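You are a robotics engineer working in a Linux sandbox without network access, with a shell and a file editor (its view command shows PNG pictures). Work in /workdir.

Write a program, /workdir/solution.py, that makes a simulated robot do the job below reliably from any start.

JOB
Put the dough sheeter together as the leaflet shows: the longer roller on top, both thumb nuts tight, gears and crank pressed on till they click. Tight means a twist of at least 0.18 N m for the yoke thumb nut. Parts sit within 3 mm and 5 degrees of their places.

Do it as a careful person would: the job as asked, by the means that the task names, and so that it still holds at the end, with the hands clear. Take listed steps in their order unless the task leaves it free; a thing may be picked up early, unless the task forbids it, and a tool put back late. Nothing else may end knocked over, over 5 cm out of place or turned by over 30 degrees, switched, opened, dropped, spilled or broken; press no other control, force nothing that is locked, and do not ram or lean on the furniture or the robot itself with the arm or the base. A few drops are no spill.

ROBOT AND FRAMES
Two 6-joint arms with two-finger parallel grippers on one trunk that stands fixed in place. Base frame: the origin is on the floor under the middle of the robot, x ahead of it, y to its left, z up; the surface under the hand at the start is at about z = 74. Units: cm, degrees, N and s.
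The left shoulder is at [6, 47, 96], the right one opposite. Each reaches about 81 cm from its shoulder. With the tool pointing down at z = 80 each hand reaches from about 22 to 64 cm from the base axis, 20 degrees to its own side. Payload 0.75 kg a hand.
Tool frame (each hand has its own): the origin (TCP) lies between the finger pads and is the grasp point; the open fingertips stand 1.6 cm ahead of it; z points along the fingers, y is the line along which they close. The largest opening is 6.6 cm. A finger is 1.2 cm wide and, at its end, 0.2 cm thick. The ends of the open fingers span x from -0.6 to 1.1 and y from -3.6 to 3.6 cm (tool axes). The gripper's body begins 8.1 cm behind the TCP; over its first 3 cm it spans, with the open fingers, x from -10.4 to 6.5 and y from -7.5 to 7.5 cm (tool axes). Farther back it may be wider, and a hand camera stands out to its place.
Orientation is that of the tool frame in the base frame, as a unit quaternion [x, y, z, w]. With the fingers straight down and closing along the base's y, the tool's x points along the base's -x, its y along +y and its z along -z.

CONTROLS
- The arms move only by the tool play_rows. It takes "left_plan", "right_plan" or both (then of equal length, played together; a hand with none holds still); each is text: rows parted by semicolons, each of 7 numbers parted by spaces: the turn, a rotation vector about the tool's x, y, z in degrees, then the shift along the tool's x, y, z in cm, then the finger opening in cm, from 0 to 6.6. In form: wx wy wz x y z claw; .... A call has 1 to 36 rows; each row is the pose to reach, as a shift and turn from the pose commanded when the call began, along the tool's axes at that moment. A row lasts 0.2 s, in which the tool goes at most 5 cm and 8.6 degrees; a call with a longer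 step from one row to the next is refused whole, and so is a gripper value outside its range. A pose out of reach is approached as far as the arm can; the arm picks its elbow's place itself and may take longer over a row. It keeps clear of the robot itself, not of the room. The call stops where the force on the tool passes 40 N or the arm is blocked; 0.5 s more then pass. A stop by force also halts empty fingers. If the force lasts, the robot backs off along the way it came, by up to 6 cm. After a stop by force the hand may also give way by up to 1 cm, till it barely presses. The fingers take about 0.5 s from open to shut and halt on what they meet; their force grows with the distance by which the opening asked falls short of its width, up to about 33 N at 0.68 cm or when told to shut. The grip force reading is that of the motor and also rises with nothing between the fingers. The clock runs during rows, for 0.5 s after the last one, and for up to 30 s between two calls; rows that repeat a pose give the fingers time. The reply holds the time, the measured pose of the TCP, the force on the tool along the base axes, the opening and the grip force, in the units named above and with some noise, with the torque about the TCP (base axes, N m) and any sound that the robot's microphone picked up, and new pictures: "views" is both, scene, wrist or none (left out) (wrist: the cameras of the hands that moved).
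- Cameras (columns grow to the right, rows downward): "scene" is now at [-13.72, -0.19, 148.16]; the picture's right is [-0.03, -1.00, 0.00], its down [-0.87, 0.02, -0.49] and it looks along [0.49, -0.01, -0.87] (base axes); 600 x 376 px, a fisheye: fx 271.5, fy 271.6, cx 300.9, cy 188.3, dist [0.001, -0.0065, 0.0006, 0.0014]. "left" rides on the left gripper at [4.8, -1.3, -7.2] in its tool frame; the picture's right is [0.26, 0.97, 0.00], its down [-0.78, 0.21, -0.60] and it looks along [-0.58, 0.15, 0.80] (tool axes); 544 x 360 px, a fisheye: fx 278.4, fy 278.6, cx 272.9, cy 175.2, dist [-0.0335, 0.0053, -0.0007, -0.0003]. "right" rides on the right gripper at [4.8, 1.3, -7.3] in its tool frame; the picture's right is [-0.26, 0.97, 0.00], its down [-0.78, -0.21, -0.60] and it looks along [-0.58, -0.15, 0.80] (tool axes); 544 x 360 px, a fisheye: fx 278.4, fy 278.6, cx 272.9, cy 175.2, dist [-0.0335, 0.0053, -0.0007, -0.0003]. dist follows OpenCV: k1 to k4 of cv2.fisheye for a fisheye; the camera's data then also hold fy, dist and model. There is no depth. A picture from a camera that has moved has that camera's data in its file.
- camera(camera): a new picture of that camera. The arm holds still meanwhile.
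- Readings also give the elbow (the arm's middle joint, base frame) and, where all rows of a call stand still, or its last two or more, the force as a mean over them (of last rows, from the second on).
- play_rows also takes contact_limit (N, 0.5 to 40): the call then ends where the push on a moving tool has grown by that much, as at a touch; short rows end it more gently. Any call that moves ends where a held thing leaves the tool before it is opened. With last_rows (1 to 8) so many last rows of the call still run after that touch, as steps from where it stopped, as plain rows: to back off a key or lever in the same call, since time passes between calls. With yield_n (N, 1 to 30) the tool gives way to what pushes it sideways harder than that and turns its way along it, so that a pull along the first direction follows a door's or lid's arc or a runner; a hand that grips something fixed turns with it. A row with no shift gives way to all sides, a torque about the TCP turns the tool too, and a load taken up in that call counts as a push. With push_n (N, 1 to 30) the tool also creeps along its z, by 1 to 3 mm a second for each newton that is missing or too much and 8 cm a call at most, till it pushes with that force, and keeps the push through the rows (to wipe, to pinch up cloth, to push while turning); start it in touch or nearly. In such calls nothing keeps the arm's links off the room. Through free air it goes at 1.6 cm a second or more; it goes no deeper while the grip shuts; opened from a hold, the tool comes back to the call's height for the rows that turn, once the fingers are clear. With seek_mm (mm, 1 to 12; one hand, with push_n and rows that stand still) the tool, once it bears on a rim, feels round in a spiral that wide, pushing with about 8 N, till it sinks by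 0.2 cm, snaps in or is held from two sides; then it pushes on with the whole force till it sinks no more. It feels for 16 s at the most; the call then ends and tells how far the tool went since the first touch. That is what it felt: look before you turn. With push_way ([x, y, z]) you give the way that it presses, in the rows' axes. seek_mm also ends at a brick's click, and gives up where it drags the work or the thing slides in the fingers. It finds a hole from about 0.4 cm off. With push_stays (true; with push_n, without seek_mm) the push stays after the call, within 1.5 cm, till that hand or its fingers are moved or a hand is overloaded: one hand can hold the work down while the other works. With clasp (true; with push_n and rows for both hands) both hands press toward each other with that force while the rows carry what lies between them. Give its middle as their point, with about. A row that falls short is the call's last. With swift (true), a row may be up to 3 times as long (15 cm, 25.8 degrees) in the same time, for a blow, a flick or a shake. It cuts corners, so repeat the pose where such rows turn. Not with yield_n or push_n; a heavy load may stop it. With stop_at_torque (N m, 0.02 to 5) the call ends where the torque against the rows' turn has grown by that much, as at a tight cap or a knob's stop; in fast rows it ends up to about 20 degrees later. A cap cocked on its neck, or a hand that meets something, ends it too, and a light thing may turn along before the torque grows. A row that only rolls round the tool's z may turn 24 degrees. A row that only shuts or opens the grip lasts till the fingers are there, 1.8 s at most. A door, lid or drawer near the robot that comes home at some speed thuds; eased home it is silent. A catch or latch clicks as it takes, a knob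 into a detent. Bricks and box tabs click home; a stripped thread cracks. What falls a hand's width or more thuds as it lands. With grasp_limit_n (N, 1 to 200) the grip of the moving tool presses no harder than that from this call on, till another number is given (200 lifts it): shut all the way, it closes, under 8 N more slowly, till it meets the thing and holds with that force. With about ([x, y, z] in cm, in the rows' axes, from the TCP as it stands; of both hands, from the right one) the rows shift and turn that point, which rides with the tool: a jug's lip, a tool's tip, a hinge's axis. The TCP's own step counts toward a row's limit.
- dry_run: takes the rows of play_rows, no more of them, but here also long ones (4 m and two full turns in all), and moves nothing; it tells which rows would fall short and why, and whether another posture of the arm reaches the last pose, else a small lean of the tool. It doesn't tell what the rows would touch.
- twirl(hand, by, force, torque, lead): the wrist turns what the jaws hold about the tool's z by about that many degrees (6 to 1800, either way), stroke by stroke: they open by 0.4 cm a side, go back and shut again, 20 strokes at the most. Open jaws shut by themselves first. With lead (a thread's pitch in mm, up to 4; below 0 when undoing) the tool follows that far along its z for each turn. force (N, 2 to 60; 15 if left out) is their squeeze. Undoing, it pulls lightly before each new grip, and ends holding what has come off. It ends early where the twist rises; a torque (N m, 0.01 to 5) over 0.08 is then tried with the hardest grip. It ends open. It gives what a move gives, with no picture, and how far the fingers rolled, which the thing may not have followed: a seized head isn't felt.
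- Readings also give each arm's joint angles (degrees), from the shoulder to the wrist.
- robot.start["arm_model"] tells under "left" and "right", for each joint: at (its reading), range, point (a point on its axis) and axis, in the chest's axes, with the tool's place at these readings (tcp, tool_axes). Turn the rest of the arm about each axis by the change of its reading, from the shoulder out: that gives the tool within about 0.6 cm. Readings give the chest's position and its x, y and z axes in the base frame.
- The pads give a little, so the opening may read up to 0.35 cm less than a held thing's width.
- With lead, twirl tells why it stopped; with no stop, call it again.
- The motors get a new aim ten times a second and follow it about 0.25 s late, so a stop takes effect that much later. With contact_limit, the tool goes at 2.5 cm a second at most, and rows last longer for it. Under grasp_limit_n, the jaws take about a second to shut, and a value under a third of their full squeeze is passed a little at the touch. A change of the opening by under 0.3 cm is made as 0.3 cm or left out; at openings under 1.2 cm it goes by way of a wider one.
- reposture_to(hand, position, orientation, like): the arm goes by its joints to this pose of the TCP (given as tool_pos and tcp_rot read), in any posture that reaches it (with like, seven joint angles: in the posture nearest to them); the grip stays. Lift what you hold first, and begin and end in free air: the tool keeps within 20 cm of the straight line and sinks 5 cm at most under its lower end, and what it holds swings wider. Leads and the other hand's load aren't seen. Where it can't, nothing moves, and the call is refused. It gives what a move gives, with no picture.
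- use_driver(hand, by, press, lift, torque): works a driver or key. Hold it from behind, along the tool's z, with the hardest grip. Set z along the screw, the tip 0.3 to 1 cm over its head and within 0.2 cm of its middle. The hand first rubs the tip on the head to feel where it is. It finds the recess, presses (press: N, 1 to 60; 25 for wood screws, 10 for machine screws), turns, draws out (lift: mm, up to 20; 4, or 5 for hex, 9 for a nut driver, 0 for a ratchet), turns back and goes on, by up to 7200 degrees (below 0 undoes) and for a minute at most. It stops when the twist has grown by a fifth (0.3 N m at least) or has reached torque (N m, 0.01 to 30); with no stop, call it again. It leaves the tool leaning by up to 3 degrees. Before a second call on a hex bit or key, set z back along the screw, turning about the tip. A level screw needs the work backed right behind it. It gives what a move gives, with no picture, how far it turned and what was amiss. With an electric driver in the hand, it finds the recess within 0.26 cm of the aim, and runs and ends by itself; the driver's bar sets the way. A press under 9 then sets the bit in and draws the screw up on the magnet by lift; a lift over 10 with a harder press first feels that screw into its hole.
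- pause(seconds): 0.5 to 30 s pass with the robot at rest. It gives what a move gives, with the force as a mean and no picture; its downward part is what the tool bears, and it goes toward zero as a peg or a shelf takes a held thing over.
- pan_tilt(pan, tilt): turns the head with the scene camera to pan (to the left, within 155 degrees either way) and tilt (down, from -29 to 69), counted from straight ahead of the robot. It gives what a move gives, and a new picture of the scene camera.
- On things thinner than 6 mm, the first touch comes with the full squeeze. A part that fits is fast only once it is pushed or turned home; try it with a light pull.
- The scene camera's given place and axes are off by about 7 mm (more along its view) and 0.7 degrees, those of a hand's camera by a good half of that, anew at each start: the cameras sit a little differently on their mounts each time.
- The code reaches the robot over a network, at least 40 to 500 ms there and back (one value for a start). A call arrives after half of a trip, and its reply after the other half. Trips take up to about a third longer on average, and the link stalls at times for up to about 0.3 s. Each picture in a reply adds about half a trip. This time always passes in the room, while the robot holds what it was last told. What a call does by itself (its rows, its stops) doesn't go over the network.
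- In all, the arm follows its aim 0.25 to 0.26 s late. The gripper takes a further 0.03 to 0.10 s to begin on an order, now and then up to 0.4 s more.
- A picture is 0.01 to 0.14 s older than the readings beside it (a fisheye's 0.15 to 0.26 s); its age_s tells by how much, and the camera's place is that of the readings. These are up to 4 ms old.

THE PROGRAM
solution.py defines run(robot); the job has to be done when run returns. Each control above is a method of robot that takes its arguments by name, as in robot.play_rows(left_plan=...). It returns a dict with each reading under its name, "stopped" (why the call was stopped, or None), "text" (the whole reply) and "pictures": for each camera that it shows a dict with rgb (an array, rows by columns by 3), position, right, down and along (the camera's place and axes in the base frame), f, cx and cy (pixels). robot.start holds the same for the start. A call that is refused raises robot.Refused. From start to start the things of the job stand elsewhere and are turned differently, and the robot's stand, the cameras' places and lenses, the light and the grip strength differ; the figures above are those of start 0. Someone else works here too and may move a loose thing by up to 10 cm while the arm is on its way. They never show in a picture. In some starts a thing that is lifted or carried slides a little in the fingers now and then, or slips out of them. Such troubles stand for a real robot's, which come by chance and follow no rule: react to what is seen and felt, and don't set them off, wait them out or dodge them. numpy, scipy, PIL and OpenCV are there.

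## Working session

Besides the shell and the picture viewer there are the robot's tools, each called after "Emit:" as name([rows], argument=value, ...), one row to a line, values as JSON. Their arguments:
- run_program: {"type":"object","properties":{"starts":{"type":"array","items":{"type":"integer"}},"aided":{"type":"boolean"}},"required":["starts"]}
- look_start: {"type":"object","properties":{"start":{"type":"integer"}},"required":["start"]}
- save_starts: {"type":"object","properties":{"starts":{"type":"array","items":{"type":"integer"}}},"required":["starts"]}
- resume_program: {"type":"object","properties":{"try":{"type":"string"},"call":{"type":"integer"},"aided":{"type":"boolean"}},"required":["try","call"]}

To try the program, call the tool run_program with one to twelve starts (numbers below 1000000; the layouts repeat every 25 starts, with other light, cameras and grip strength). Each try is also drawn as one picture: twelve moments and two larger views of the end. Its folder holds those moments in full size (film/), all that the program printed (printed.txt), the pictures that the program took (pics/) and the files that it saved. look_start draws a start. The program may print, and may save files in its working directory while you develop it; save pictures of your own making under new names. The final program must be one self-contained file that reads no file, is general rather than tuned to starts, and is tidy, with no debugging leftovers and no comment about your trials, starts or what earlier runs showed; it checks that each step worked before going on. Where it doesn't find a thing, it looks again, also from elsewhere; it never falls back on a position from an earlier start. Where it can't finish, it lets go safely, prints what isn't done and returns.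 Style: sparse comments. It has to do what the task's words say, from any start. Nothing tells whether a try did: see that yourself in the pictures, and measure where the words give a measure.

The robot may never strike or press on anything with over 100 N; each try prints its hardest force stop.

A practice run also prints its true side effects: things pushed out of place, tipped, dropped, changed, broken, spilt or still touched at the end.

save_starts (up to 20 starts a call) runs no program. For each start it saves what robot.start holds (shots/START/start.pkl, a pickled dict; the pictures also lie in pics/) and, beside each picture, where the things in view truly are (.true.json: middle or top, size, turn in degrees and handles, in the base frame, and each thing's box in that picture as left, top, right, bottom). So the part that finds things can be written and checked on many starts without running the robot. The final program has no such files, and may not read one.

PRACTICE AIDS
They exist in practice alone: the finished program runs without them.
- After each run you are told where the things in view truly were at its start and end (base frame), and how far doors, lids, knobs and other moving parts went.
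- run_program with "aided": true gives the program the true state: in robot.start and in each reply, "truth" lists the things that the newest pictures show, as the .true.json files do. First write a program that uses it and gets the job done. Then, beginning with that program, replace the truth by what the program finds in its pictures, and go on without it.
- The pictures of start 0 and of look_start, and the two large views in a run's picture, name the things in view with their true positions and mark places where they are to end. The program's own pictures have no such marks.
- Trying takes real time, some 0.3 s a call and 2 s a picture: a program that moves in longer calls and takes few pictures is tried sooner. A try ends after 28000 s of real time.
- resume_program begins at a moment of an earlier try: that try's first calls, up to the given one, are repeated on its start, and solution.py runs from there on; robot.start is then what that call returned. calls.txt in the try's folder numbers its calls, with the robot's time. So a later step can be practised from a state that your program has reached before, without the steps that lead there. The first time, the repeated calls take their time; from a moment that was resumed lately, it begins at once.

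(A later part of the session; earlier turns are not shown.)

```bash
cd /workdir && ls && wc -l src/*.py && cat solution.py && cat dev/build.py && cat dev/exp.py && df -h /workdir | tail -1 && du -sh runs
```

```text
dev
pics
runs
shots
solution.py
src
start0
tmp
   176 src/10_space.py
   185 src/20_shapes.py
   178 src/30_sight.py
   209 src/40_arm.py
   199 src/50_room.py
    98 src/55_calib.py
   252 src/60_kinds.py
   187 src/65_spot.py
   104 src/70_cell.py
   227 src/71_survey.py
   198 src/72_plan.py
   197 src/80_handle.py
    94 src/82_nuts.py
    89 src/83_check.py
   145 src/85_job.py
  2538 total
import sys; sys.path.insert(0,'/workdir/dev')
from exp import *
def run(robot):
    job(start(robot))
import glob,sys
src=''.join(open(f).read() for f in sorted(glob.glob('/workdir/src/*.py')))
open('/workdir/dev/lib.py','w').write(src+'''
def say(*a): print(*[np.round(x,2) if isinstance(x,(float,np.floating)) else x for x in a],flush=True)
def dbg(*a,**k): pass
def spy(*a,**k): pass
log_view=keep=spy
note=say
''')
if 'final' in sys.argv:
    src=''.join(l for l in src.splitlines(True) if not l.rstrip().endswith('# dbg'))
    open('/workdir/solution.py','w').write(src)
print(len(src.splitlines()),'lines')
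from devtools import *
n_dbg=[0];n_view=[0]
def dbg(name,view,items,at,half=80):
    n_dbg[0]+=1;cv2.imwrite(f'dbg_{n_dbg[0]:03d}_{name}.png',draw(view,items,at=at,half=half,size=380))
def pack(parts): return [(p.kind.name,p.pose,p.clarity,p.seat and p.seat.name) for p in parts]
def log_view(w,view,arm,target,tag):
    n_view[0]+=1;v=copy.copy(view);v.cache={};v.screens=[];held=w.held.get(arm)
    if tag!='table' or target: lib.say(f'  [view {n_view[0]} {tag}]')
    pickle.dump(dict(view=v,tag=tag,arm=arm.hand,width=arm.width,screen=view.screens[0][1],q=[a.read for a in w.arms],parts=pack(w.parts),target=target and w.parts.index(target),held=held and (w.parts.index(held),held.grasp),n=w.robot.n),open(f'view_{n_view[0]:03d}.pkl','wb'))
def keep(w,name): save(w,name)
def fmt(a): return [np.round(x,2) if isinstance(x,(float,np.floating)) else x for x in a]
def say(*a):
    with open('log.txt','a') as f: print(*fmt(a),file=f)
def note(*a): say(*a);print(*fmt(a),flush=True)
def hook(): lib.dbg=dbg;lib.log_view=log_view;lib.keep=keep;lib.say=say;lib.note=note
def start(robot):
    hook();return Assembly(Proxy(robot))
def job(w):
    import traceback,resource
    try: w.assemble();note('DONE')
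    except Exception as e: note('FAILED',repr(e),'call',w.robot.n);say(traceback.format_exc());print(traceback.format_exc().splitlines()[-3][-90:]) if not isinstance(e,Setback) else 0
    try: w.persist(w.clear_hands,tries=4)
    except Exception as e: note('NOT CLEAR',repr(e));say(traceback.format_exc())
    note('t',w.robot.t,'cpu',round(time.process_time()),'views',n_view[0],'MB',resource.getrusage(0).ru_maxrss//1000)
def resume(path,robot):
    if robot is not None: hook()
    w=restore('/workdir/runs/'+path,robot);K=make_kinds();S=make_seats(K)
    for p in w.parts:
        p.kind=K[p.kind.name];p.seat=p.seat and [s for s in S if s.name==p.seat.name][0]
    w.done=[s for s in S if s.name in [x.name for x in getattr(w,'done',[])]]
    w.kinds,w.seats=K,S
    return w
def extra(arm): return arm.reply['text'].split('head pan')[1].split('\n')[1:]
def compare(w,P,verbose=False):
    out=[];bad=0
    off=np.median([min((p.centre-t.centre for p in w.parts if p.kind.name==t.kind.name),key=norm,default=np.zeros(3)) for t in P],0)
    for t in P:
        c=[p for p in w.parts if p.kind.name==t.kind.name and norm(p.centre-t.centre)<2.5]
        if not c: out.append(f'{t.kind.name}:MISSING');bad+=1;continue
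        p=c[0];d=untwist(inverse(t.pose)@p.pose@p.kind.turns);a=norm(d[:,3:],axis=1).min();e=norm(p.centre-t.centre-off)
        if a>8 or e>.6: bad+=1
        if a>8 or e>.6 or verbose: out.append(f'{t.kind.name}:{e:.1f}/{a:.0f}/c{p.clarity:.0f}')
    out+=[f'EXTRA {p.kind.name} {p.centre[:2].round()}' for p in w.parts if not any(p.kind.name==t.kind.name and norm(p.centre-t.centre)<2.5 for t in P)]
    return f'bad {bad} off {off} '+' '.join(out)
/dev/vda        252G  2.9G   79G   4% /
1.4G	runs
```

```bash
cd /workdir && cat src/85_job.py src/83_check.py
```

```text
# ---------------------------------------------------------------- the job

class Assembly(Checking):
    def pick_up(self, seat):
        """Ends with a part for the seat in a hand."""
        for _ in range(8):
            self.look_for(self.kinds.values(), min(self.patience, 6))
            self.patience = 6 * self.complete()
            if not self.loose(seat.kind):
                self.look_for([seat.kind], 15)
            plans = [(Planner(self, part).fetch(seat), part) for part in self.loose(seat.kind)]
            (cost, first, second), part = min(plans, key=lambda plan: plan[0][0], default=((0, None, None), None))
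            if first is None:
                raise Setback(f'no {seat.kind.name} ' + ('can be reached' if plans else 'was found'))
            say(seat.name, 'cost', cost, first.arm.hand, 'direct' if second.site.seat else 'relay', part.centre, 't', self.robot.t, 'call', self.robot.n)  # dbg
            ready = self.hover(part, first)
            if ready:
                return self.take(*ready)
            if not any(norm(other.centre - part.centre) > 0.8 for other in self.loose(seat.kind)):
                self.mishaps.append(first.tool)
        raise Setback(f'no {seat.kind.name} could be taken up')

    def bring(self, seat):
        """Ends with a part for the seat in a hand, just before the seat."""
        for _ in range(8):
            if not self.held:
                self.pick_up(seat)
            (arm, part), = self.held.items()
            stance = Planner(self, part).onward(arm, seat)
            if stance.pose is None:
                raise Setback(f'there is no place to take the {part.kind.name} to')
            if not stance.site.seat:
                self.lay(stance)
                continue
            self.move(arm, arm.chain.joints(stance.clear), rest=2)
            view = arm.look()
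            if not self.check_hold(arm, view):
                return Approach(arm, part, stance, self.frame_near(view, seat), self.frame)
        raise Setback(f'the {seat.name} could not be brought to the frame')

    def put_in(self, approach):
        arm, part, seat = approach.arm, approach.part, approach.seat
        say('  short', approach.short, 'z', arm.tool[:3, 2], arm.hand)  # dbg
        threaded = seat.kind.name == 'thumb nut'
        arm.way_out = approach.tool(seat.depth + 2)
        self.mishaps.append(approach.tool(approach.short))
        approach.line_up(seat.catches[0].distance + 0.4)
        for catch in seat.catches:
            approach.feel_past(catch, 0.75 if threaded else 0.65)
        if seat.snaps:
            approach.press_home()
        elif not threaded:
            approach.lower()
        say('  down', approach.left, approach.offset, arm.reading('wrist_force'))  # dbg
        self.mishaps.pop()
        self.let_go(arm, arm.width + 0.6)
        part.pose, part.seat = shift(threaded * THREAD * Z) @ self.frame @ approach.home, seat
        if abs(arm.tool[:3, 1] @ self.frame[:3, :3] @ seat.way) > 0.15:
            arm.slide(arm.tool @ shift(-2.5 * Z))
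            arm.way_out = arm.way_out @ shift(-2.5 * Z)
        arm.back_out()
        self.confirm(part, arm, np.inf if seat.snaps else 0.4 + threaded * THREAD)

    def tighten(self, nut):
        home = self.frame @ nut.seat.pose
        turning = Turning(*best_stroke(self, nut, home))
        arm, above = turning.arm, shift(3 * Z) @ turning.tools[0]
        say('tighten', arm.hand, above[:3, 2], turning.angles[-1])  # dbg
        self.go(arm, arm.chain.joints(above), NUT_OPENING)
        pose = self.read_seat(arm.look(), arm, nut)
        height, tight = self.shortfall(nut.seat, nut.pose if pose is None else pose), False
        arm.way_out = above
        for _ in range(int(4 + 8 * 360 / turning.angles[-1])):
            turned, resisted = turning.run_down(height)
            height -= PITCH * turned / 360
            nut.pose = shift(max(height, 0) * Z) @ home
            tight = resisted and height < 0.3 and turning.twist_home()
            if tight:
                break
        arm.back_out()
        if not tight:
            raise Setback(f'the {nut.seat.name} is not tight')
        nut.pose = home
        self.confirm(nut, arm, 0.35)

    def occupant(self, seat):
        return next((part for part in self.parts if part.seat is seat), None)

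    def fit(self, seat):
        if seat.name == 'red gear':
            mate = self.occupant(self.seats[self.seats.index(seat) - 1])
            phase = untwist(inverse(self.frame @ mate.seat.pose) @ mate.pose)[5]
            seat.turns = spin(Z, 18 - phase) @ turns_about(Z, 36)
        part = self.occupant(seat)
        if part and part.stuck and self.shortfall(seat, part.pose) > (THREAD + 0.2) * (seat.kind.name == 'thumb nut'):
            self.take_back(part)
        if not self.occupant(seat):
            self.put_in(self.bring(seat))
        if seat.kind.name == 'thumb nut':
            self.tighten(self.occupant(seat))

    def persist(self, step, *arguments, tries=7):
        """Repeats a step until it has worked."""
        for left in reversed(range(tries)):
            try:
                self.recover()
                return step(*arguments)
            except (Setback, self.robot.Refused) as setback:
                note('SETBACK', *[a.name for a in arguments], str(setback).split(';')[0][-70:], 'call', self.robot.n)  # dbg
                if not left:
                    raise Setback(str(setback)) from None

    def assemble(self):
        if self.calibration is None:
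            self.persist(self.set_up, tries=3)
        for seat in self.seats:
            if seat not in self.done:
                keep(self, f's{self.seats.index(seat)}')  # dbg
                self.persist(self.fit, seat)
                self.done.append(seat)

    def clear_hands(self):
        """Lays down what a hand still holds, and draws both arms back."""
        for arm, part in list(self.held.items()):
            stance = Planner(self, part).aside(arm)
            if stance.pose is None:
                raise Setback(f'there is no place to lay the {part.kind.name} down')
            self.lay(stance)
        for arm in self.arms:
            self.park(arm)


def run(robot):
    job = Assembly(robot)
    try:
        job.assemble()
        print('The dough sheeter is put together.')
    except Setback as setback:
        print(f'Stopped, since {setback}. Not done:', ', '.join(seat.name for seat in job.seats if seat not in job.done))
    try:
        job.persist(job.clear_hands, tries=4)
    except Setback as setback:
        print(f'The hands are not clear: {setback}.')


# ---------------------------------------------------------------- checking a seat

class Checking(Handling):
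    def colour_of(self, view, arm, part, others):
        """How much of what the picture should show of a part has its colour."""
        glance = self.glance(view, arm)
        if glance is None:
            return 0
        pixels = np.argwhere(glance.silhouette(part.kind.painted, part.pose))[:, ::-1]
        pixels = pixels[view.inside(pixels)][::len(pixels) // 300 + 1]
        if not len(pixels):
            return 0
        reach = norm(part.centre - view.eye) + np.linspace(-1, 1, 100) * part.kind.shape.radius
        points = view.eye + view.rays(pixels)[:, None] * reach[:, None]
        inside = part.kind.solid.nearest(carry(inverse(part.pose), points)) < 0
        shown = inside.any(1) & ~view.hidden(points[np.arange(len(points)), inside.argmax(1)], others)
        return view.lookup(glance.shares[part.kind.colour], pixels[shown]).sum() / (shown.sum() + 5)

    def read_seat(self, view, arm, part):
        """The pose of a part in its seat, or on the way into it, if the picture plainly shows it there."""
        seat, shape = part.seat, part.kind.shape
        log_view(self, view, arm, part, 'seated')  # dbg
        tweak = self.frame_near(view, seat) @ inverse(self.frame)
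        others = [(other, tweak @ T) for other, T in self.scenery([part])]
        home, axes = tweak @ part.pose, tweak @ self.frame @ shift(seat.pose[:3, 3])
        along = np.abs(seat.way)
        turns = np.arange(-180, 180, 4) if seat.kind.name == 'crank' else np.arange(-16, 17, 4) if seat.snaps else [0]
        steps = lattice(np.arange(-0.6, seat.depth + 0.3, 0.15), turns)
        moves = axes @ twist(np.c_[-steps[:, :1] * seat.way, steps[:, 1:] * along]) @ inverse(axes)
        spread = np.r_[0.04 + 0.16 * along, 0.7 + 4 * seat.snaps * along]
        fits = [fit_edges([view], shape, T, spread, axes, others, (4, 3, 2)) for T in [home] + rank_moves(view, shape, home, moves, others)]
        fit = max(fits, key=lambda fit: fit.quality + 0.08 * (fit is fits[0]))
        colour = self.colour_of(view, arm, Part(part.kind, fit.pose), others)
        say('  seated', fit.quality, fit.support, colour, 'short', self.shortfall(seat, inverse(tweak) @ fit.pose))  # dbg
        if fit.support > 25 and (fit.quality > 0.66 or fit.quality + colour ** 2 / 2 > 0.8):
            return inverse(tweak) @ fit.pose
        return None

    def shortfall(self, seat, pose):
        middle = seat.kind.shape.centre * (Z if seat.snaps else 1)
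        return (carry(seat.pose, middle) - carry(inverse(self.frame) @ pose, middle)) @ seat.way

    def view_seat(self, part):
        """Brings a camera to where it sees much of a seated part, from the side. Returns the arm."""
        shape, others, fingers, choices = part.kind.shape, self.scenery([part]), fingers_shape(OPEN), []
        for arm in self.arms:
            for q in self.viewpoints(arm, np.tile(part.centre, (1500, 1)), (16, 26), lowest=15)[:25]:
                tool = arm.chain.tool(q)
                view = arm.lens.copy(tool @ arm.mount, None)
                view.screens = [(fingers, tool)]
                *_, rate, weights = view.edges(shape, part.pose, others)
                choices.append((np.abs(rate @ self.frame[:3, :3] @ part.seat.way) @ weights / (15 + travel(arm.q, q)), arm, q))
        if not choices:
            raise Setback(f'the {part.seat.name} cannot be looked at')
        _, arm, q = max(choices, key=lambda choice: choice[0])
        self.go(arm, q, OPEN)
        return arm

    def confirm(self, part, arm, allowed=0.4):
        """Looks whether a part is in its seat. One that is not counts as stuck on the way in, or as lost."""
        seat, stuck = part.seat, []
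        for look in range(5):
            arm = self.view_seat(part) if look else arm
            pose = self.read_seat(arm.look(), arm, part)
            if pose is None:
                continue
            if self.shortfall(seat, pose) < allowed:
                part.pose = part.pose @ spin(Z, seat.snaps * untwist(inverse(part.pose) @ pose)[5])
                return
            stuck.append(pose)
            if len(stuck) == 2:
                part.pose, part.stuck = pose, True
                raise Setback(f'the {seat.name} is not down in its seat')
        self.forget(part)
        raise Setback(f'the {seat.name} is not in its seat')

    def take_back(self, part):
        """Draws a stuck part out again."""
        seat, planner, turns = part.seat, Planner(self, part), part.kind.turns
        out = -(seat.depth + 3 - self.shortfall(seat, part.pose)) * self.frame[:3, :3] @ seat.way
        site = Site(part.pose @ turns, np.zeros(len(turns)), seat, np.tile(out, (len(turns), 1)))
        stance = min((planner.stance(arm, site, grip) for arm in self.arms for grip in part.kind.grips),
                     key=lambda stance: stance.cost + (stance.grip.costs if stance.arm else 0))
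        if stance.arm is None:
            raise Setback(f'the {seat.name} is stuck out of reach')
        self.go(stance.arm, stance.arm.chain.joints(stance.clear), self.widest(part, stance))
        self.take(part, stance)
```

```bash
cd /workdir && python dev/build.py && cat src/80_handle.py src/82_nuts.py
```

```text
2538 lines


# ---------------------------------------------------------------- taking, laying down, putting in

class Handling(Survey):
    def widest(self, part, stance):
        """The widest opening, up to a generous one, with which the hand gets to the part."""
        obstacles, way, width = self.obstacles(but=[part]), glide(stance.clear, stance.tool, 1.0), float(stance.grip.widths)
        spares = [s for s in (2.4, 1.8, 1.2) if width + s <= OPEN]
        return width + next((s for s in spares if obstacles.hand_gap(hand_body(round(width + s, 1)), way, 0.3).min() > 0.12), SPARE)

    def hover(self, part, stance):
        """Looks at a part from where its taking begins. Returns part and stance as they now are, if they still serve."""
        arm = stance.arm
        self.go(arm, arm.chain.joints(stance.clear), self.widest(part, stance))
        found = self.observe(arm.look(), arm, part)
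        say('  hover', found and untwist(inverse(shift(part.centre)) @ found.pose @ inverse(part.pose) @ shift(part.centre)), found and found.clarity, len(self.parts))  # dbg
        if found is None or norm(found.centre - part.centre) > 0.8:
            return None
        poses = found.pose @ found.kind.turns
        pose = poses[norm(poses - stance.pose, axis=(1, 2)).argmin()]
        fresh = Planner(self, found).stance(arm, Site(pose[None], np.zeros(1)), stance.grip)
        if fresh.pose is None or norm((fresh.clear - stance.clear)[:3, 3]) > 2:
            return None
        return found, fresh

    def take(self, part, stance):
        arm, opening = stance.arm, self.widest(part, stance)
        if abs(opening - arm.opening) > 0.1:
            arm.grip(opening)
        arm.way_out = stance.clear
        self.mishaps.append(stance.tool)
        arm.slide(stance.tool, pace=1.2, contact_limit=20)
        arm.settle(stance.tool, [0.15, 0.15, 0.1, 2, 2, 2], tries=3)
        say('  at part', err(arm, stance.tool), 'open', arm.opening)  # dbg
        if norm(carry(arm.tool, TIP) - carry(stance.tool, TIP)) > 0.5:
            raise Setback(f'the fingers did not get round the {part.kind.name}')
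        arm.grip(0)
        say('  width', arm.width, 'of', stance.grip.widths, 'z', arm.tool[:3, 2], arm.reading('wrist_force'))  # dbg
        if arm.width < 0.15 or abs(arm.width + 0.1 - stance.grip.widths) > (0.45 if stance.grip.costs < MAKESHIFT else 1):
            arm.grip(opening)
            raise Setback(f'the {part.kind.name} is not gripped as meant')
        self.mishaps.pop()
        part.seat, part.stuck = None, False
        centring = shift(-carry(inverse(arm.tool) @ stance.tool, TIP)[1] * Y)
        part.grasp, self.held[arm], arm.load = centring @ inverse(arm.tool) @ part.pose, part, part.kind.weight
        if shoulder_torque(arm.chain.joints(np.array([stance.tool, stance.clear])), arm.load).max() > LIFT_LIMIT:
            self.heave(arm)
        else:
            arm.back_out(pace=1.5)
        self.check_hold(arm, arm.look())

    def heave(self, arm):
        """Lifts a load that lies too far out for the shoulder: the elbow raises it and the wrist draws it in."""
        obstacles, body = self.obstacles(), self.body(arm)
        bent = arm.q - min(11, arm.q[2] - 21) * np.eye(6)[2]
        raised = arm.chain.joints(shift((arm.chain.links(bent)[3] - arm.chain.links(arm.q)[3])[:3, 3]) @ arm.tool)
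        q = raised + self.rng.uniform([0, 0, -4, -30, 0, -30], [0, 0, 25, 30, 75, 30], (600, 6))
        q = q[slack(q) > 2]
        costs = np.maximum(shoulder_torque(q, arm.load), LIFT_LIMIT - 0.4) + 0.002 * norm(q - raised, axis=1)
        path = next((way for way in (joint_line(raised, end) for end in q[costs.argsort()])
                     if obstacles.gap(arm.chain, body, way[::-1], 1.3).min() > 1.2), [raised])
        say('  heave', arm.q, raised, path[-1], shoulder_torque(np.array([arm.q, path[-1]]), arm.load))  # dbg
        arm.follow(np.vstack([joint_line(arm.q, raised), path]), pace=1.5, rest=2)
        arm.way_out = None

    def check_hold(self, arm, view):
        """Whether the held part has slid in the fingers; its grasp is brought up to date."""
        part, tips = self.held[arm], arm.tool @ shift(TIP)
        shape, expected, others = part.kind.shape, arm.tool @ part.grasp, self.scenery()
        log_view(self, view, arm, None, 'hold')  # dbg
        if arm.width < 0.15:
            raise Setback(f'the {part.kind.name} is not in the fingers')
        firm = fit_edges([view], shape, expected, [0.05, 0.03, 0.02, 0.3, 0.3, 0.6], tips, others, (4, 3, 2))
        moves = tips @ twist(lattice(np.arange(-0.8, 0.81, 0.1), [0], np.arange(-0.3, 1.01, 0.1), [0], np.arange(-42, 43, 6), [0])) @ inverse(tips)
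        loose = max((fit_edges([view], shape, T, [0.15, 0.04, 0.15, 1, 5, 1], tips, others, (4, 3, 2))
                     for T in [expected] + rank_moves(view, shape, expected, moves, others)), key=lambda fit: fit.quality)
        slid = loose.quality > 1.2 * firm.quality
        for _ in range(3 * slid):
            loose = max(loose, fit_edges([view], shape, loose.pose, [0.3, 0.04, 0.3, 2, 5, 2], tips, others, (7, 4, 3, 2)),
                        key=lambda fit: fit.quality)
        say('  hold', 'SLID' if slid else '', untwist(inverse(tips) @ firm.pose @ inverse(expected) @ tips), 'q', firm.quality, '| loose', untwist(inverse(tips) @ loose.pose @ inverse(expected) @ tips), loose.quality)  # dbg
        part.pose = (loose if slid else firm).pose
        part.grasp = inverse(arm.tool) @ part.pose
        dbg('hold', view, [(shape, part.pose)], carry(tips, np.zeros(3)), 120)  # dbg
        return slid

    def let_go(self, arm, opening):
        part = self.held.pop(arm)
        part.pose, arm.load = arm.tool @ part.grasp, 0.0
        arm.grip(opening)

    def lay(self, stance):
        arm = stance.arm
        part = self.held[arm]
        self.move(arm, arm.chain.joints(stance.clear))
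        arm.way_out = stance.clear
        arm.slide(shift(0.4 * Z) @ stance.tool, pace=1.2)
        arm.slide(shift(-0.15 * Z) @ stance.tool, pace=0.3)
        say('  laid', stance.pose[:3, 3], err(arm, stance.tool), arm.reading('wrist_force'))  # dbg
        self.let_go(arm, self.widest(part, stance) + 0.1)
        part.pose = stance.pose
        arm.back_out()
        self.observe(arm.look(), arm, part)

    def recover(self):
        """After a setback: gives up a part that has left the fingers, and backs out into free air."""
        for arm in self.arms:
            if arm in self.held and arm.width < 0.15:
                part = self.held[arm]
                self.let_go(arm, arm.width + 1)
                self.forget(part)
            if arm.way_out is not None:
                arm.back_out()

    def frame_near(self, view, seat):
        """The frame's pose as this picture has it, which makes up for what the calibration leaves."""
        about = self.frame @ shift(seat.short_by(seat.catches[0].distance)[:3, 3])
        others = [(part.kind.shape, part.pose) for part in self.parts if part.seat or part in self.held.values()]
        fit = fit_edges([view], self.frame_shape, self.frame, [0.1, 0.1, 0.03, 0.15, 0.15, 0.2], about, others, (4, 3, 2))
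        say('  frame', untwist(inverse(about) @ fit.pose @ inverse(self.frame) @ about), 'q', fit.quality, fit.support)  # dbg
        return fit.pose if fit.quality > 0.45 else self.frame


class Approach:
    """A held part on its way into a seat. Distances count back from the seat, twists are in the frame's axes."""

    def __init__(self, arm, part, stance, frame, nominal):
        self.arm, self.part, self.seat, self.frame = arm, part, stance.site.seat, frame
        planned, centre = inverse(nominal) @ stance.pose, part.kind.shape.centre
        self.short = (carry(self.seat.pose, centre) - carry(planned, centre)) @ self.seat.way
        self.home = shift(self.short * self.seat.way) @ planned
        self.origin = self.seat.pose[:3, 3]

    def tool(self, distance, sway=np.zeros(6)):
        return (self.frame @ shift(self.origin - distance * self.seat.way) @ twist(sway) @ shift(-self.origin)
                @ self.home @ inverse(self.part.grasp))

    @property
    def offset(self):
        """How the part stands off its seat, as a twist."""
        return untwist(shift(-self.origin) @ inverse(self.frame) @ self.arm.tool @ self.part.grasp @ inverse(self.home) @ shift(self.origin))

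    @property
    def left(self):
        return -self.offset[:3] @ self.seat.way

    def line_up(self, distance):
        along = np.abs(self.seat.way)
        self.arm.slide(self.tool(distance), pace=1.2)
        self.arm.settle(self.tool(distance), np.r_[0.08 + 0.17 * along, 1 - 0.2 * along], self.frame[:3, :3],
                        carry(self.part.grasp @ inverse(self.home), self.origin), tries=3)
        say('  lined up', self.offset)  # dbg

    def feel_past(self, catch, press=0.65, sink=0.3):
        """Presses on, and sways ever wider until the part has sunk past the catch."""
        lean = catch.lean + np.zeros(6)
        if self.left > catch.distance + 0.8:
            self.arm.slide(self.tool(catch.distance + 0.3, lean), pace=0.8)
        self.arm.slide(self.tool(catch.distance - press, lean), pace=0.35)
        lean[:3] -= np.clip(self.offset - lean, -0.3, 0.3)[:3] * (self.seat.way == 0)
        for radius in (0.1, 0.18, 0.26, 0.34, 0.22, None):
            say('  feel', catch.distance, 'left', self.left, self.offset, self.arm.reading('wrist_force'))  # dbg
            if self.left < catch.distance - sink:
                return
            if radius is None:
                raise Setback(f'the {self.seat.name} does not go in')
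            t = np.radians(np.arange(0, 361, 30))
            sways = lean + radius * np.c_[np.cos(t), np.sin(t), np.sin(2 * t)] @ catch.sways
            self.arm.follow(self.arm.chain.joints(self.tool(catch.distance - press, sways)), pace=0.14)

    def lower(self):
        """Takes the part down to its seat, or to where it is dropped from."""
        goal = self.short if self.short > 0.1 else -0.25
        for more in (0, 0.4):
            self.arm.slide(self.tool(goal - more), pace=0.7)
            if self.left < self.short + 0.35:
                return
        raise Setback(f'the {self.seat.name} does not go down')

    def press_home(self):
        """Pushes straight and ever harder until the part snaps on."""
        arm, way, trim = self.arm, self.frame[:3, :3] @ self.seat.way, np.zeros(3)
        arm.sounds.clear()
        arm.slide(self.tool(0.05), pace=0.5)
        for force in (9, 16, 21, 25, 29, 33, 37):
            if arm.heard('snap', 'click'):
                break
            felt = arm.push(force * way + trim, carry(self.frame, self.origin))
            say('  press', force, felt, self.offset, arm.sounds)  # dbg
            trim += np.clip(0.5 * (force * way - felt), -2, 2)
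        arm.play([arm.slack_aim()])
        if not arm.heard('snap', 'click'):
            raise Setback(f'the {self.seat.name} did not click')


def err(arm, goal, pt=TIP): return np.r_[carry(arm.tool, pt) - carry(goal, pt), untwist(arm.tool @ inverse(goal))[3:]]  # dbg


# ---------------------------------------------------------------- turning a nut

NUT_OPENING = 4.2
THREAD, PITCH = 0.6, 0.1
TIGHT = 0.28
STROKE_STEP = 4


def best_stroke(place, nut, home):
    """The arm that turns the nut fastest, and its tool poses round the stud, clockwise from above.

    The fingertips stay well above the yoke, since the arm sinks a little as it turns.
    """
    obstacles, body = place.obstacles(but=[nut]), hand_body(NUT_OPENING)
    strokes = []
    for arm, tilt in itertools.product(place.arms, TILTS):
        tools = home @ spin(Z, -np.arange(0, 720, STROKE_STEP)) @ grip_poses(0.55 * Z, X, -Z, np.array([tilt]), 0.3)
        q, above = arm.chain.joints(tools), arm.chain.joints(shift(3 * Z) @ tools)
        good = np.maximum(posture_cost(arm, q), posture_cost(arm, above)) < 5
        good[1:] &= np.abs(np.diff(q, axis=0)).max(1) < 4 * STROKE_STEP
        good[good] = obstacles.gap(arm.chain, body, q[good], 0.3) > 0.15 if good.any() else []
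        runs = [list(run) for ok, run in itertools.groupby(range(len(good)), good.__getitem__) if ok]
        run = max(runs, key=len, default=[])[:81 if tilt == 0 else 36]
        if len(run) > 10:
            seconds = 5 + 2 * travel(q[run][1:], q[run][:-1]).sum()
            strokes.append((seconds / len(run), arm, tools[run]))
    if not strokes:
        raise Setback('no hand can turn the thumb nut')
    return min(strokes, key=lambda stroke: stroke[0])[1:]


class Turning:
    """A hand at a nut. Angles count along its stroke."""

    def __init__(self, arm, lowest):
        self.arm, self.lowest, self.tools = arm, lowest, lowest
        self.angles = STROKE_STEP * np.arange(len(lowest))

    def angle(self):
        middle = len(self.tools) // 2
        return self.angles[middle] - untwist(self.arm.tool @ inverse(self.tools[middle]))[5]

    def sweep(self, angle, speed, **options):
        """Turns at speed degrees a row. Tells whether something resisted."""
        steps = np.linspace(self.angle(), angle, int(abs(angle - self.angle()) / STROKE_STEP) + 2)[1:]
        path = np.column_stack([np.interp(steps, self.angles, q) for q in self.arm.chain.joints(self.tools).T])
        try:
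            self.arm.follow(path, speed / 2.1, **options)
        except Stopped as stop:
            say('  ', stop)  # dbg
            return True
        return False

    def grip(self, height):
        arm = self.arm
        self.tools = shift(0.7 * np.clip(height, 0, THREAD) * Z) @ self.lowest
        if norm((arm.tool - self.tools[0])[:3, 3]) > 0.8:
            arm.slide(self.tools[0], pace=1.2)
        arm.settle(self.tools[0], [0.16, 0.16, 0.14, 1.2, 1.2, 8], tries=3)
        say('  at', err(arm, self.tools[0]))  # dbg
        arm.grip(0)

    def release(self):
        """Opens and goes back; fingers that have slipped off the nut rise first."""
        arm = self.arm
        if arm.width < 2.2:
            arm.slide(shift(1.5 * Z) @ arm.tool)
            self.tools = shift(1.5 * Z) @ self.lowest
        arm.grip(NUT_OPENING)
        if self.sweep(0, 8, stop_at_torque=0.2):
            arm.slide(shift(1.5 * Z) @ arm.tool)

    def run_down(self, height):
        """One stroke. Returns how far it turned, and whether the nut resisted."""
        self.grip(height)
        resisted = self.arm.width > 2.2 and self.sweep(self.angles[-1], 6.5, stop_at_torque=0.12)
        turned = self.angle()
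        say('  turned', turned, self.arm.width, self.arm.reading('ft_torque'), self.arm.reading('wrist_force'), err(self.arm, self.tools[0])[:3], self.arm.reply['t'])  # dbg
        self.release()
        return turned, resisted

    def twist_home(self):
        """Turns on in small steps, and tells whether the nut took the full twist."""
        self.grip(0)
        twists = []
        for angle in np.arange(6, 37, 6):
            if self.arm.width < 2.2 or self.sweep(angle, 2) or min(twists[-2:], default=0) > TIGHT:
                break
            twists.append(self.arm.reading('ft_torque')[2])
            say('  twist', angle, self.angle(), self.arm.reading('ft_torque'), self.arm.reading('wrist_force'), self.arm.width)  # dbg
        self.release()
        return max(twists, default=0) > TIGHT
```

Emit:
run_program(starts=[1,4,5,8,17,21])

```text
start 1: the program ran to its end; ended at 405 s after 147 calls; force stops 5, the hardest at 40 N; side effects: pd under is still touched; picture: runs/032_start1/film.png
truly, at the start (base frame, cm): brass bottom bearing middle [38.8, 27.5, 74.7], turned -12.0 degrees; brass bottom bearing middle [39.9, -17.4, 74.7], turned 58.0 degrees; white middle bearing middle [42.4, -3.2, 75.9], turned -179.0 degrees; white middle bearing middle [44.6, 24.3, 75.9], turned 133.0 degrees; black top bearing middle [46.6, 38.9, 75.7], turned 37.0 degrees; black top bearing middle [63.3, 12.4, 75.7], turned 149.0 degrees; lower sheeter roller middle [57.0, 30.8, 76.6], turned -28.0 degrees; upper sheeter roller middle [63.4, 26.5, 76.6], turned 152.0 degrees; green sheeter yoke middle [51.8, -20.4, 74.5], turned -156.0 degrees; yoke thumb nut middle [58.9, -36.9, 74.6], turned 127.0 degrees; yoke thumb nut middle [52.8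, -32.1, 74.6], turned -1.0 degrees; white sheeter gear middle [40.9, -29.4, 75.1], turned -159.0 degrees; red sheeter gear middle [62.5, -50.2, 75.1], turned 66.0 degrees; sheeter crank middle [63.8, -25.6, 75.0], turned 41.0 degrees
truly, at the end (base frame, cm): brass bottom bearing middle [55.0, 2.4, 80.9], turned 90.0 degrees; brass bottom bearing middle [55.0, -12.4, 80.9], turned 90.0 degrees; white middle bearing middle [42.4, -3.2, 75.9], turned -179.0 degrees; white middle bearing middle [44.6, 24.3, 75.9], turned 133.0 degrees; black top bearing middle [63.3, 12.4, 75.7], turned 149.0 degrees; lower sheeter roller middle [54.4, -5.6, 83.6], turned 1.0 degrees; upper sheeter roller middle [63.3, 26.5, 76.6], turned 152.0 degrees; green sheeter yoke middle [67.5, -14.1, 74.5], turned 131.0 degrees; green sheeter yoke middle [51.8, -20.4, 74.5], turned -156.0 degrees; yoke thumb nut middle [58.9, -36.9, 74.6], turned 127.0 degrees; yoke thumb nut middle [52.8, -32.1, 74.6], turned -1.0 degrees; white sheeter gear middle [40.9, -29.4, 75.1], turned -159.0 degrees; red sheeter gear middle [62.5, -50.2, 75.1], turned 66.0 degrees; sheeter crank middle [63.8, -25.6, 75.0], turned 41.0 degrees; dough sheeter leaflet middle [88.6, -1.1, 87.3], turned -107.0 degrees; roller rest middle [60.7, 29.8, 74.7], turned -118.0 degrees
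SETBACK lower roller the lower roller does not go in call 137
SETBACK lower roller he left arm stopped: stopped in row 9 (left hand): the arm was blocked call 138
SETBACK lower roller e tool passed its limit at 40 N (the readings are from after the stop) call 139
SETBACK lower roller he left arm stopped: stopped in row 8 (left hand): the arm was blocked call 140
SETBACK lower roller he left arm stopped: stopped in row 8 (left hand): the arm was blocked call 141
SETBACK lower roller e tool passed its limit at 40 N (the readings are from after the stop) call 142
SETBACK lower roller he left arm stopped: stopped in row 8 (left hand): the arm was blocked call 143
FAILED Setback('the left arm stopped: stopped in row 8 (left hand): the arm was blocked; the commanded pose is now the measured one') call 143
SETBACK e tool passed its limit at 40 N (the readings are from after the stop) call 144
SETBACK he left arm stopped: stopped in row 8 (left hand): the arm was blocked call 145
SETBACK e tool passed its limit at 40 N (the readings are from after the stop) call 146
SETBACK e tool passed its limit at 40 N (the readings are from after the stop) call 147
NOT CLEAR Setback('the left arm stopped: stopped in row 8 (left hand): the force on the tool passed its limit at 40 N (the readings are from after the stop); the commanded pose is now the measured one')
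t 405.1 cpu 50 views 43 MB 210

start 4: the program ran to its end; ended at 711 s after 242 calls; force stops 0; side effects: none; picture: runs/032_start4/film.png
truly, at the start (base frame, cm): brass bottom bearing middle [35.7, 2.2, 74.7], turned -3.0 degrees; brass bottom bearing middle [41.9, 22.2, 74.7], turned -6.0 degrees; white middle bearing middle [34.3, 10.0, 75.9], turned -147.0 degrees; white middle bearing middle [46.6, 42.9, 75.9], turned 83.0 degrees; black top bearing middle [34.6, 19.8, 75.7], turned -105.0 degrees; lower sheeter roller middle [58.2, 29.9, 76.6], turned -34.0 degrees; upper sheeter roller middle [64.1, 25.0, 76.6], turned 146.0 degrees; green sheeter yoke middle [46.3, -32.9, 74.5], turned 13.0 degrees; green sheeter yoke middle [57.3, -46.8, 74.5], turned 71.0 degrees; yoke thumb nut middle [38.8, -48.1, 74.6], turned 82.0 degrees; yoke thumb nut middle [40.1, -39.0, 74.6], turned -19.0 degrees; white sheeter gear middle [54.4, -21.8, 75.1], turned 89.0 degrees; red sheeter gear middle [62.6, -13.8, 75.1], turned 57.0 degrees; sheeter crank middle [75.5, -40.3, 75.0], turned -74.0 degrees
truly, at the end (base frame, cm): white middle bearing middle [50.0, -12.5, 83.5], turned 90.0 degrees; black top bearing middle [50.0, 2.4, 87.0], turned 90.0 degrees; lower sheeter roller middle [50.0, -4.0, 81.6], turned 0.0 degrees; upper sheeter roller middle [50.0, -6.9, 85.3], turned 0.0 degrees; green sheeter yoke middle [46.3, -32.9, 74.5], turned 13.0 degrees; green sheeter yoke middle [57.3, -46.8, 74.5], turned 71.0 degrees; yoke thumb nut middle [38.8, -48.1, 74.6], turned 82.0 degrees; yoke thumb nut middle [40.1, -39.0, 74.6], turned -19.0 degrees; white sheeter gear middle [54.4, -21.8, 75.1], turned 89.0 degrees; sheeter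 crank middle [75.5, -40.3, 75.0], turned -74.0 degrees
SETBACK upper roller the upper roller is not gripped as meant call 172
SETBACK right top bearing no top bearing can be reached call 241
SETBACK right top bearing no top bearing can be reached call 241
SETBACK right top bearing no top bearing can be reached call 241
SETBACK right top bearing no top bearing can be reached call 241
SETBACK right top bearing no top bearing can be reached call 241
SETBACK right top bearing no top bearing can be reached call 241
SETBACK right top bearing no top bearing can be reached call 241
FAILED Setback('no top bearing can be reached') call 241
t 710.9 cpu 101 views 67 MB 210

start 5: the program ran to its end; ended at 1569 s after 647 calls; force stops 0; side effects: none; picture: runs/032_start5/film.png
truly, at the start (base frame, cm): brass bottom bearing middle [46.7, 4.2, 74.7], turned -158.0 degrees; brass bottom bearing middle [33.1, -7.4, 74.7], turned -116.0 degrees; white middle bearing middle [38.9, 29.2, 75.9], turned 0.0 degrees; white middle bearing middle [35.8, 4.5, 75.9], turned -167.0 degrees; black top bearing middle [36.5, 21.8, 75.7], turned 156.0 degrees; black top bearing middle [33.0, -1.9, 75.7], turned 6.0 degrees; lower sheeter roller middle [52.9, 19.5, 76.6], turned 12.0 degrees; upper sheeter roller middle [60.6, 20.4, 76.6], turned -168.0 degrees; green sheeter yoke middle [47.8, -45.2, 74.5], turned 170.0 degrees; green sheeter yoke middle [61.2, -32.8, 74.5], turned -165.0 degrees; yoke thumb nut middle [41.6, -41.5, 74.6], turned -99.0 degrees; yoke thumb nut middle [50.8, -27.0, 74.6], turned 174.0 degrees; white sheeter gear middle [29.3, -28.2, 75.1], turned 159.0 degrees; red sheeter gear middle [31.5, -18.7, 75.1], turned -174.0 degrees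; sheeter crank middle [60.7, -17.8, 75.0], turned -121.0 degrees
truly, at the end (base frame, cm): brass bottom bearing middle [45.0, -2.5, 80.9], turned -90.0 degrees; white middle bearing middle [45.0, -2.5, 83.5], turned 90.0 degrees; black top bearing middle [45.0, -17.4, 87.0], turned 90.0 degrees; black top bearing middle [45.0, -2.5, 87.0], turned -90.0 degrees; lower sheeter roller middle [45.0, -10.9, 81.6], turned 0.0 degrees; upper sheeter roller middle [45.0, -11.7, 85.3], turned -180.0 degrees; green sheeter yoke middle [45.0, -2.6, 89.3], turned -90.0 degrees; green sheeter yoke middle [45.1, -17.3, 89.3], turned -90.0 degrees; yoke thumb nut middle [42.3, -17.4, 90.4], turned -3.0 degrees; yoke thumb nut middle [42.3, -2.6, 90.4], turned 94.0 degrees; white sheeter gear middle [45.0, -19.8, 81.6], turned -180.0 degrees; red sheeter gear middle [45.0, -19.7, 85.3], turned 0.0 degrees; sheeter crank middle [45.0, -23.9, 82.3], turned 2.0 degrees
SETBACK left top bearing there is no free way for the arm call 185
DONE
t 1568.8 cpu 87 views 93 MB 212

start 8: the program ran to its end; ended at 688 s after 276 calls; force stops 0; side effects: none; picture: runs/032_start8/film.png
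truly, at the start (base frame, cm): brass bottom bearing middle [38.3, 14.5, 74.7], turned 152.0 degrees; brass bottom bearing middle [28.4, -6.4, 74.7], turned 124.0 degrees; white middle bearing middle [27.7, 39.1, 75.9], turned 57.0 degrees; white middle bearing middle [40.1, 36.2, 75.9], turned -74.0 degrees; black top bearing middle [27.2, 25.2, 75.7], turned -137.0 degrees; black top bearing middle [46.6, 12.7, 75.7], turned 51.0 degrees; lower sheeter roller middle [54.9, 21.8, 76.6], turned 2.0 degrees; upper sheeter roller middle [62.6, 21.3, 76.6], turned -178.0 degrees; green sheeter yoke middle [39.3, -31.2, 74.5], turned 126.0 degrees; yoke thumb nut middle [61.3, -41.2, 74.6], turned -73.0 degrees; yoke thumb nut middle [66.8, -9.9, 74.6], turned -160.0 degrees; white sheeter gear middle [42.0, -21.1, 75.1], turned -75.0 degrees; red sheeter gear middle [31.1, -29.2, 75.1], turned -72.0 degrees; sheeter crank middle [35.9, -44.1, 75.0], turned -135.0 degrees; roller rest middle [58.7, 22.9, 74.7], turned -88.0 degrees
truly, at the end (base frame, cm): brass bottom bearing middle [45.0, -7.4, 80.9], turned 90.0 degrees; white middle bearing middle [45.0, -7.4, 83.5], turned 90.0 degrees; black top bearing middle [45.0, 7.4, 87.0], turned 90.0 degrees; black top bearing middle [45.0, -7.4, 87.0], turned 90.0 degrees; lower sheeter roller middle [45.0, -1.0, 81.6], turned 0.0 degrees; upper sheeter roller middle [45.0, -1.8, 85.3], turned 0.0 degrees; green sheeter yoke middle [69.2, 3.6, 74.5], turned -83.0 degrees; green sheeter yoke middle [45.0, 7.5, 89.3], turned 90.0 degrees; yoke thumb nut middle [61.3, -41.2, 74.6], turned -73.0 degrees; yoke thumb nut middle [66.8, -9.9, 74.6], turned -160.0 degrees; white sheeter gear middle [42.0, -21.1, 75.1],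 turned -75.0 degrees; red sheeter gear middle [31.1, -29.2, 75.1], turned -72.0 degrees; sheeter crank middle [35.9, -44.1, 75.0], turned -135.0 degrees
SETBACK upper roller there is no free way for the arm call 161
SETBACK upper roller there is no free way for the arm call 161
SETBACK right top bearing there is no free way for the arm call 204
SETBACK right top bearing there is no free way for the arm call 204
SETBACK right top bearing there is no free way for the arm call 204
SETBACK right top bearing there is no free way for the arm call 204
SETBACK right yoke no yoke can be reached call 262
SETBACK right yoke no yoke can be reached call 264
SETBACK right yoke no yoke can be reached call 264
SETBACK right yoke no yoke can be reached call 264
SETBACK right yoke no yoke can be reached call 264
SETBACK right yoke the yoke is not gripped as meant call 271
SETBACK right yoke no yoke can be reached call 275
FAILED Setback('no yoke can be reached') call 275
t 687.9 cpu 97 views 67 MB 213

start 17: the program ran to its end; ended at 1421 s after 598 calls; force stops 0; side effects: none; picture: runs/032_start17/film.png
truly, at the start (base frame, cm): brass bottom bearing middle [31.2, -10.9, 74.7], turned 118.0 degrees; brass bottom bearing middle [53.9, -17.5, 74.7], turned 91.0 degrees; white middle bearing middle [53.8, 0.8, 75.9], turned -113.0 degrees; white middle bearing middle [31.4, 5.2, 75.9], turned -19.0 degrees; black top bearing middle [36.8, 5.8, 75.7], turned 9.0 degrees; black top bearing middle [29.8, -5.6, 75.7], turned -99.0 degrees; lower sheeter roller middle [44.0, 19.4, 76.6], turned -2.0 degrees; upper sheeter roller middle [51.6, 18.5, 76.6], turned 178.0 degrees; green sheeter yoke middle [41.7, -28.7, 74.5], turned -92.0 degrees; green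 sheeter yoke middle [22.9, -13.1, 74.5], turned 168.0 degrees; yoke thumb nut middle [35.7, -57.2, 74.6], turned 26.0 degrees; yoke thumb nut middle [54.5, -29.8, 74.6], turned -71.0 degrees; white sheeter gear middle [45.6, -35.8, 75.1], turned -53.0 degrees; red sheeter gear middle [48.1, -57.0, 75.1], turned 14.0 degrees; sheeter crank middle [33.8, -39.1, 75.0], turned -63.0 degrees; roller rest middle [47.8, 20.3, 74.7], turned -92.0 degrees
truly, at the end (base frame, cm): white middle bearing middle [40.0, -2.6, 83.5], turned -90.0 degrees; black top bearing middle [40.0, -17.4, 87.0], turned 90.0 degrees; black top bearing middle [40.0, -2.6, 87.0], turned -90.0 degrees; lower sheeter roller middle [40.0, -10.9, 81.6], turned 0.0 degrees; upper sheeter roller middle [40.0, -11.7, 85.3], turned -180.0 degrees; green sheeter yoke middle [40.0, -2.5, 89.3], turned 90.0 degrees; green sheeter yoke middle [39.9, -17.4, 89.3], turned 90.0 degrees; yoke thumb nut middle [37.3, -17.4, 90.4], turned 18.0 degrees; yoke thumb nut middle [37.3, -2.6, 90.4], turned -94.0 degrees; white sheeter gear middle [39.9, -19.8, 81.5], turned 0.0 degrees; red sheeter gear middle [40.0, -19.8, 85.3], turned -180.0 degrees; sheeter crank middle [41.4, -23.9, 82.7], turned 0.0 degrees
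SETBACK right middle bearing there is no free way for the arm call 185
SETBACK right yoke the yoke is not gripped as meant call 292
SETBACK left thumb nut  stopped: stopped in row 10 (right hand): the held thing left the tool call 319
DONE
t 1421.3 cpu 94 views 108 MB 212

start 21: the program ran to its end; ended at 1566 s after 582 calls; force stops 0; side effects: none; picture: runs/032_start21/film.png
truly, at the start (base frame, cm): brass bottom bearing middle [41.9, -4.1, 74.7], turned 62.0 degrees; brass bottom bearing middle [31.3, -16.0, 74.7], turned 170.0 degrees; white middle bearing middle [25.1, -28.8, 75.9], turned -76.0 degrees; black top bearing middle [30.8, -2.0, 75.7], turned -20.0 degrees; black top bearing middle [59.0, 16.9, 75.7], turned -67.0 degrees; lower sheeter roller middle [42.6, 10.7, 76.6], turned 14.0 degrees; upper sheeter roller middle [50.2, 11.9, 76.6], turned -166.0 degrees; green sheeter yoke middle [48.8, -40.5, 74.5], turned -72.0 degrees; green sheeter yoke middle [57.9, -32.3, 74.5], turned -56.0 degrees; yoke thumb nut middle [27.2, -48.1, 74.6], turned 97.0 degrees; yoke thumb nut middle [38.9, -56.7, 74.6], turned -112.0 degrees; white sheeter gear middle [24.3, -6.3, 75.1], turned -75.0 degrees; red sheeter gear middle [37.6, -47.4, 75.1], turned -102.0 degrees; sheeter crank middle [51.9, -60.3, 75.0], turned 49.0 degrees; roller rest middle [46.0, 12.6, 74.7], turned -76.0 degrees; dough sheeter leaflet middle [77.3, -14.3, 87.3], turned -102.0 degrees
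truly, at the end (base frame, cm): brass bottom bearing middle [40.0, -12.5, 80.9], turned -90.0 degrees; white middle bearing middle [40.0, -12.5, 83.5], turned -90.0 degrees; white middle bearing middle [40.0, -27.4, 83.5], turned -90.0 degrees; black top bearing middle [40.0, -12.5, 87.0], turned -90.0 degrees; black top bearing middle [40.0, -27.4, 87.0], turned -90.0 degrees; lower sheeter roller middle [40.0, -20.9, 81.6], turned 0.0 degrees; upper sheeter roller middle [40.0, -21.7, 85.3], turned -180.0 degrees; green sheeter yoke middle [40.0, -12.7, 89.3], turned -90.0 degrees; green sheeter yoke middle [40.0, -27.4, 89.3], turned -90.0 degrees; yoke thumb nut middle [37.3, -12.6, 90.4], turned -179.0 degrees; yoke thumb nut middle [37.3, -27.4, 90.4], turned -32.0 degrees; white sheeter gear middle [40.0, -29.7, 81.6], turned 0.0 degrees; red sheeter gear middle [40.0, -29.7, 85.3], turned 0.0 degrees; sheeter crank middle [40.0, -33.9, 82.3], turned 178.0 degrees
SETBACK white gear there is no free way for the arm call 528
DONE
t 1566.3 cpu 99 views 108 MB 207
```

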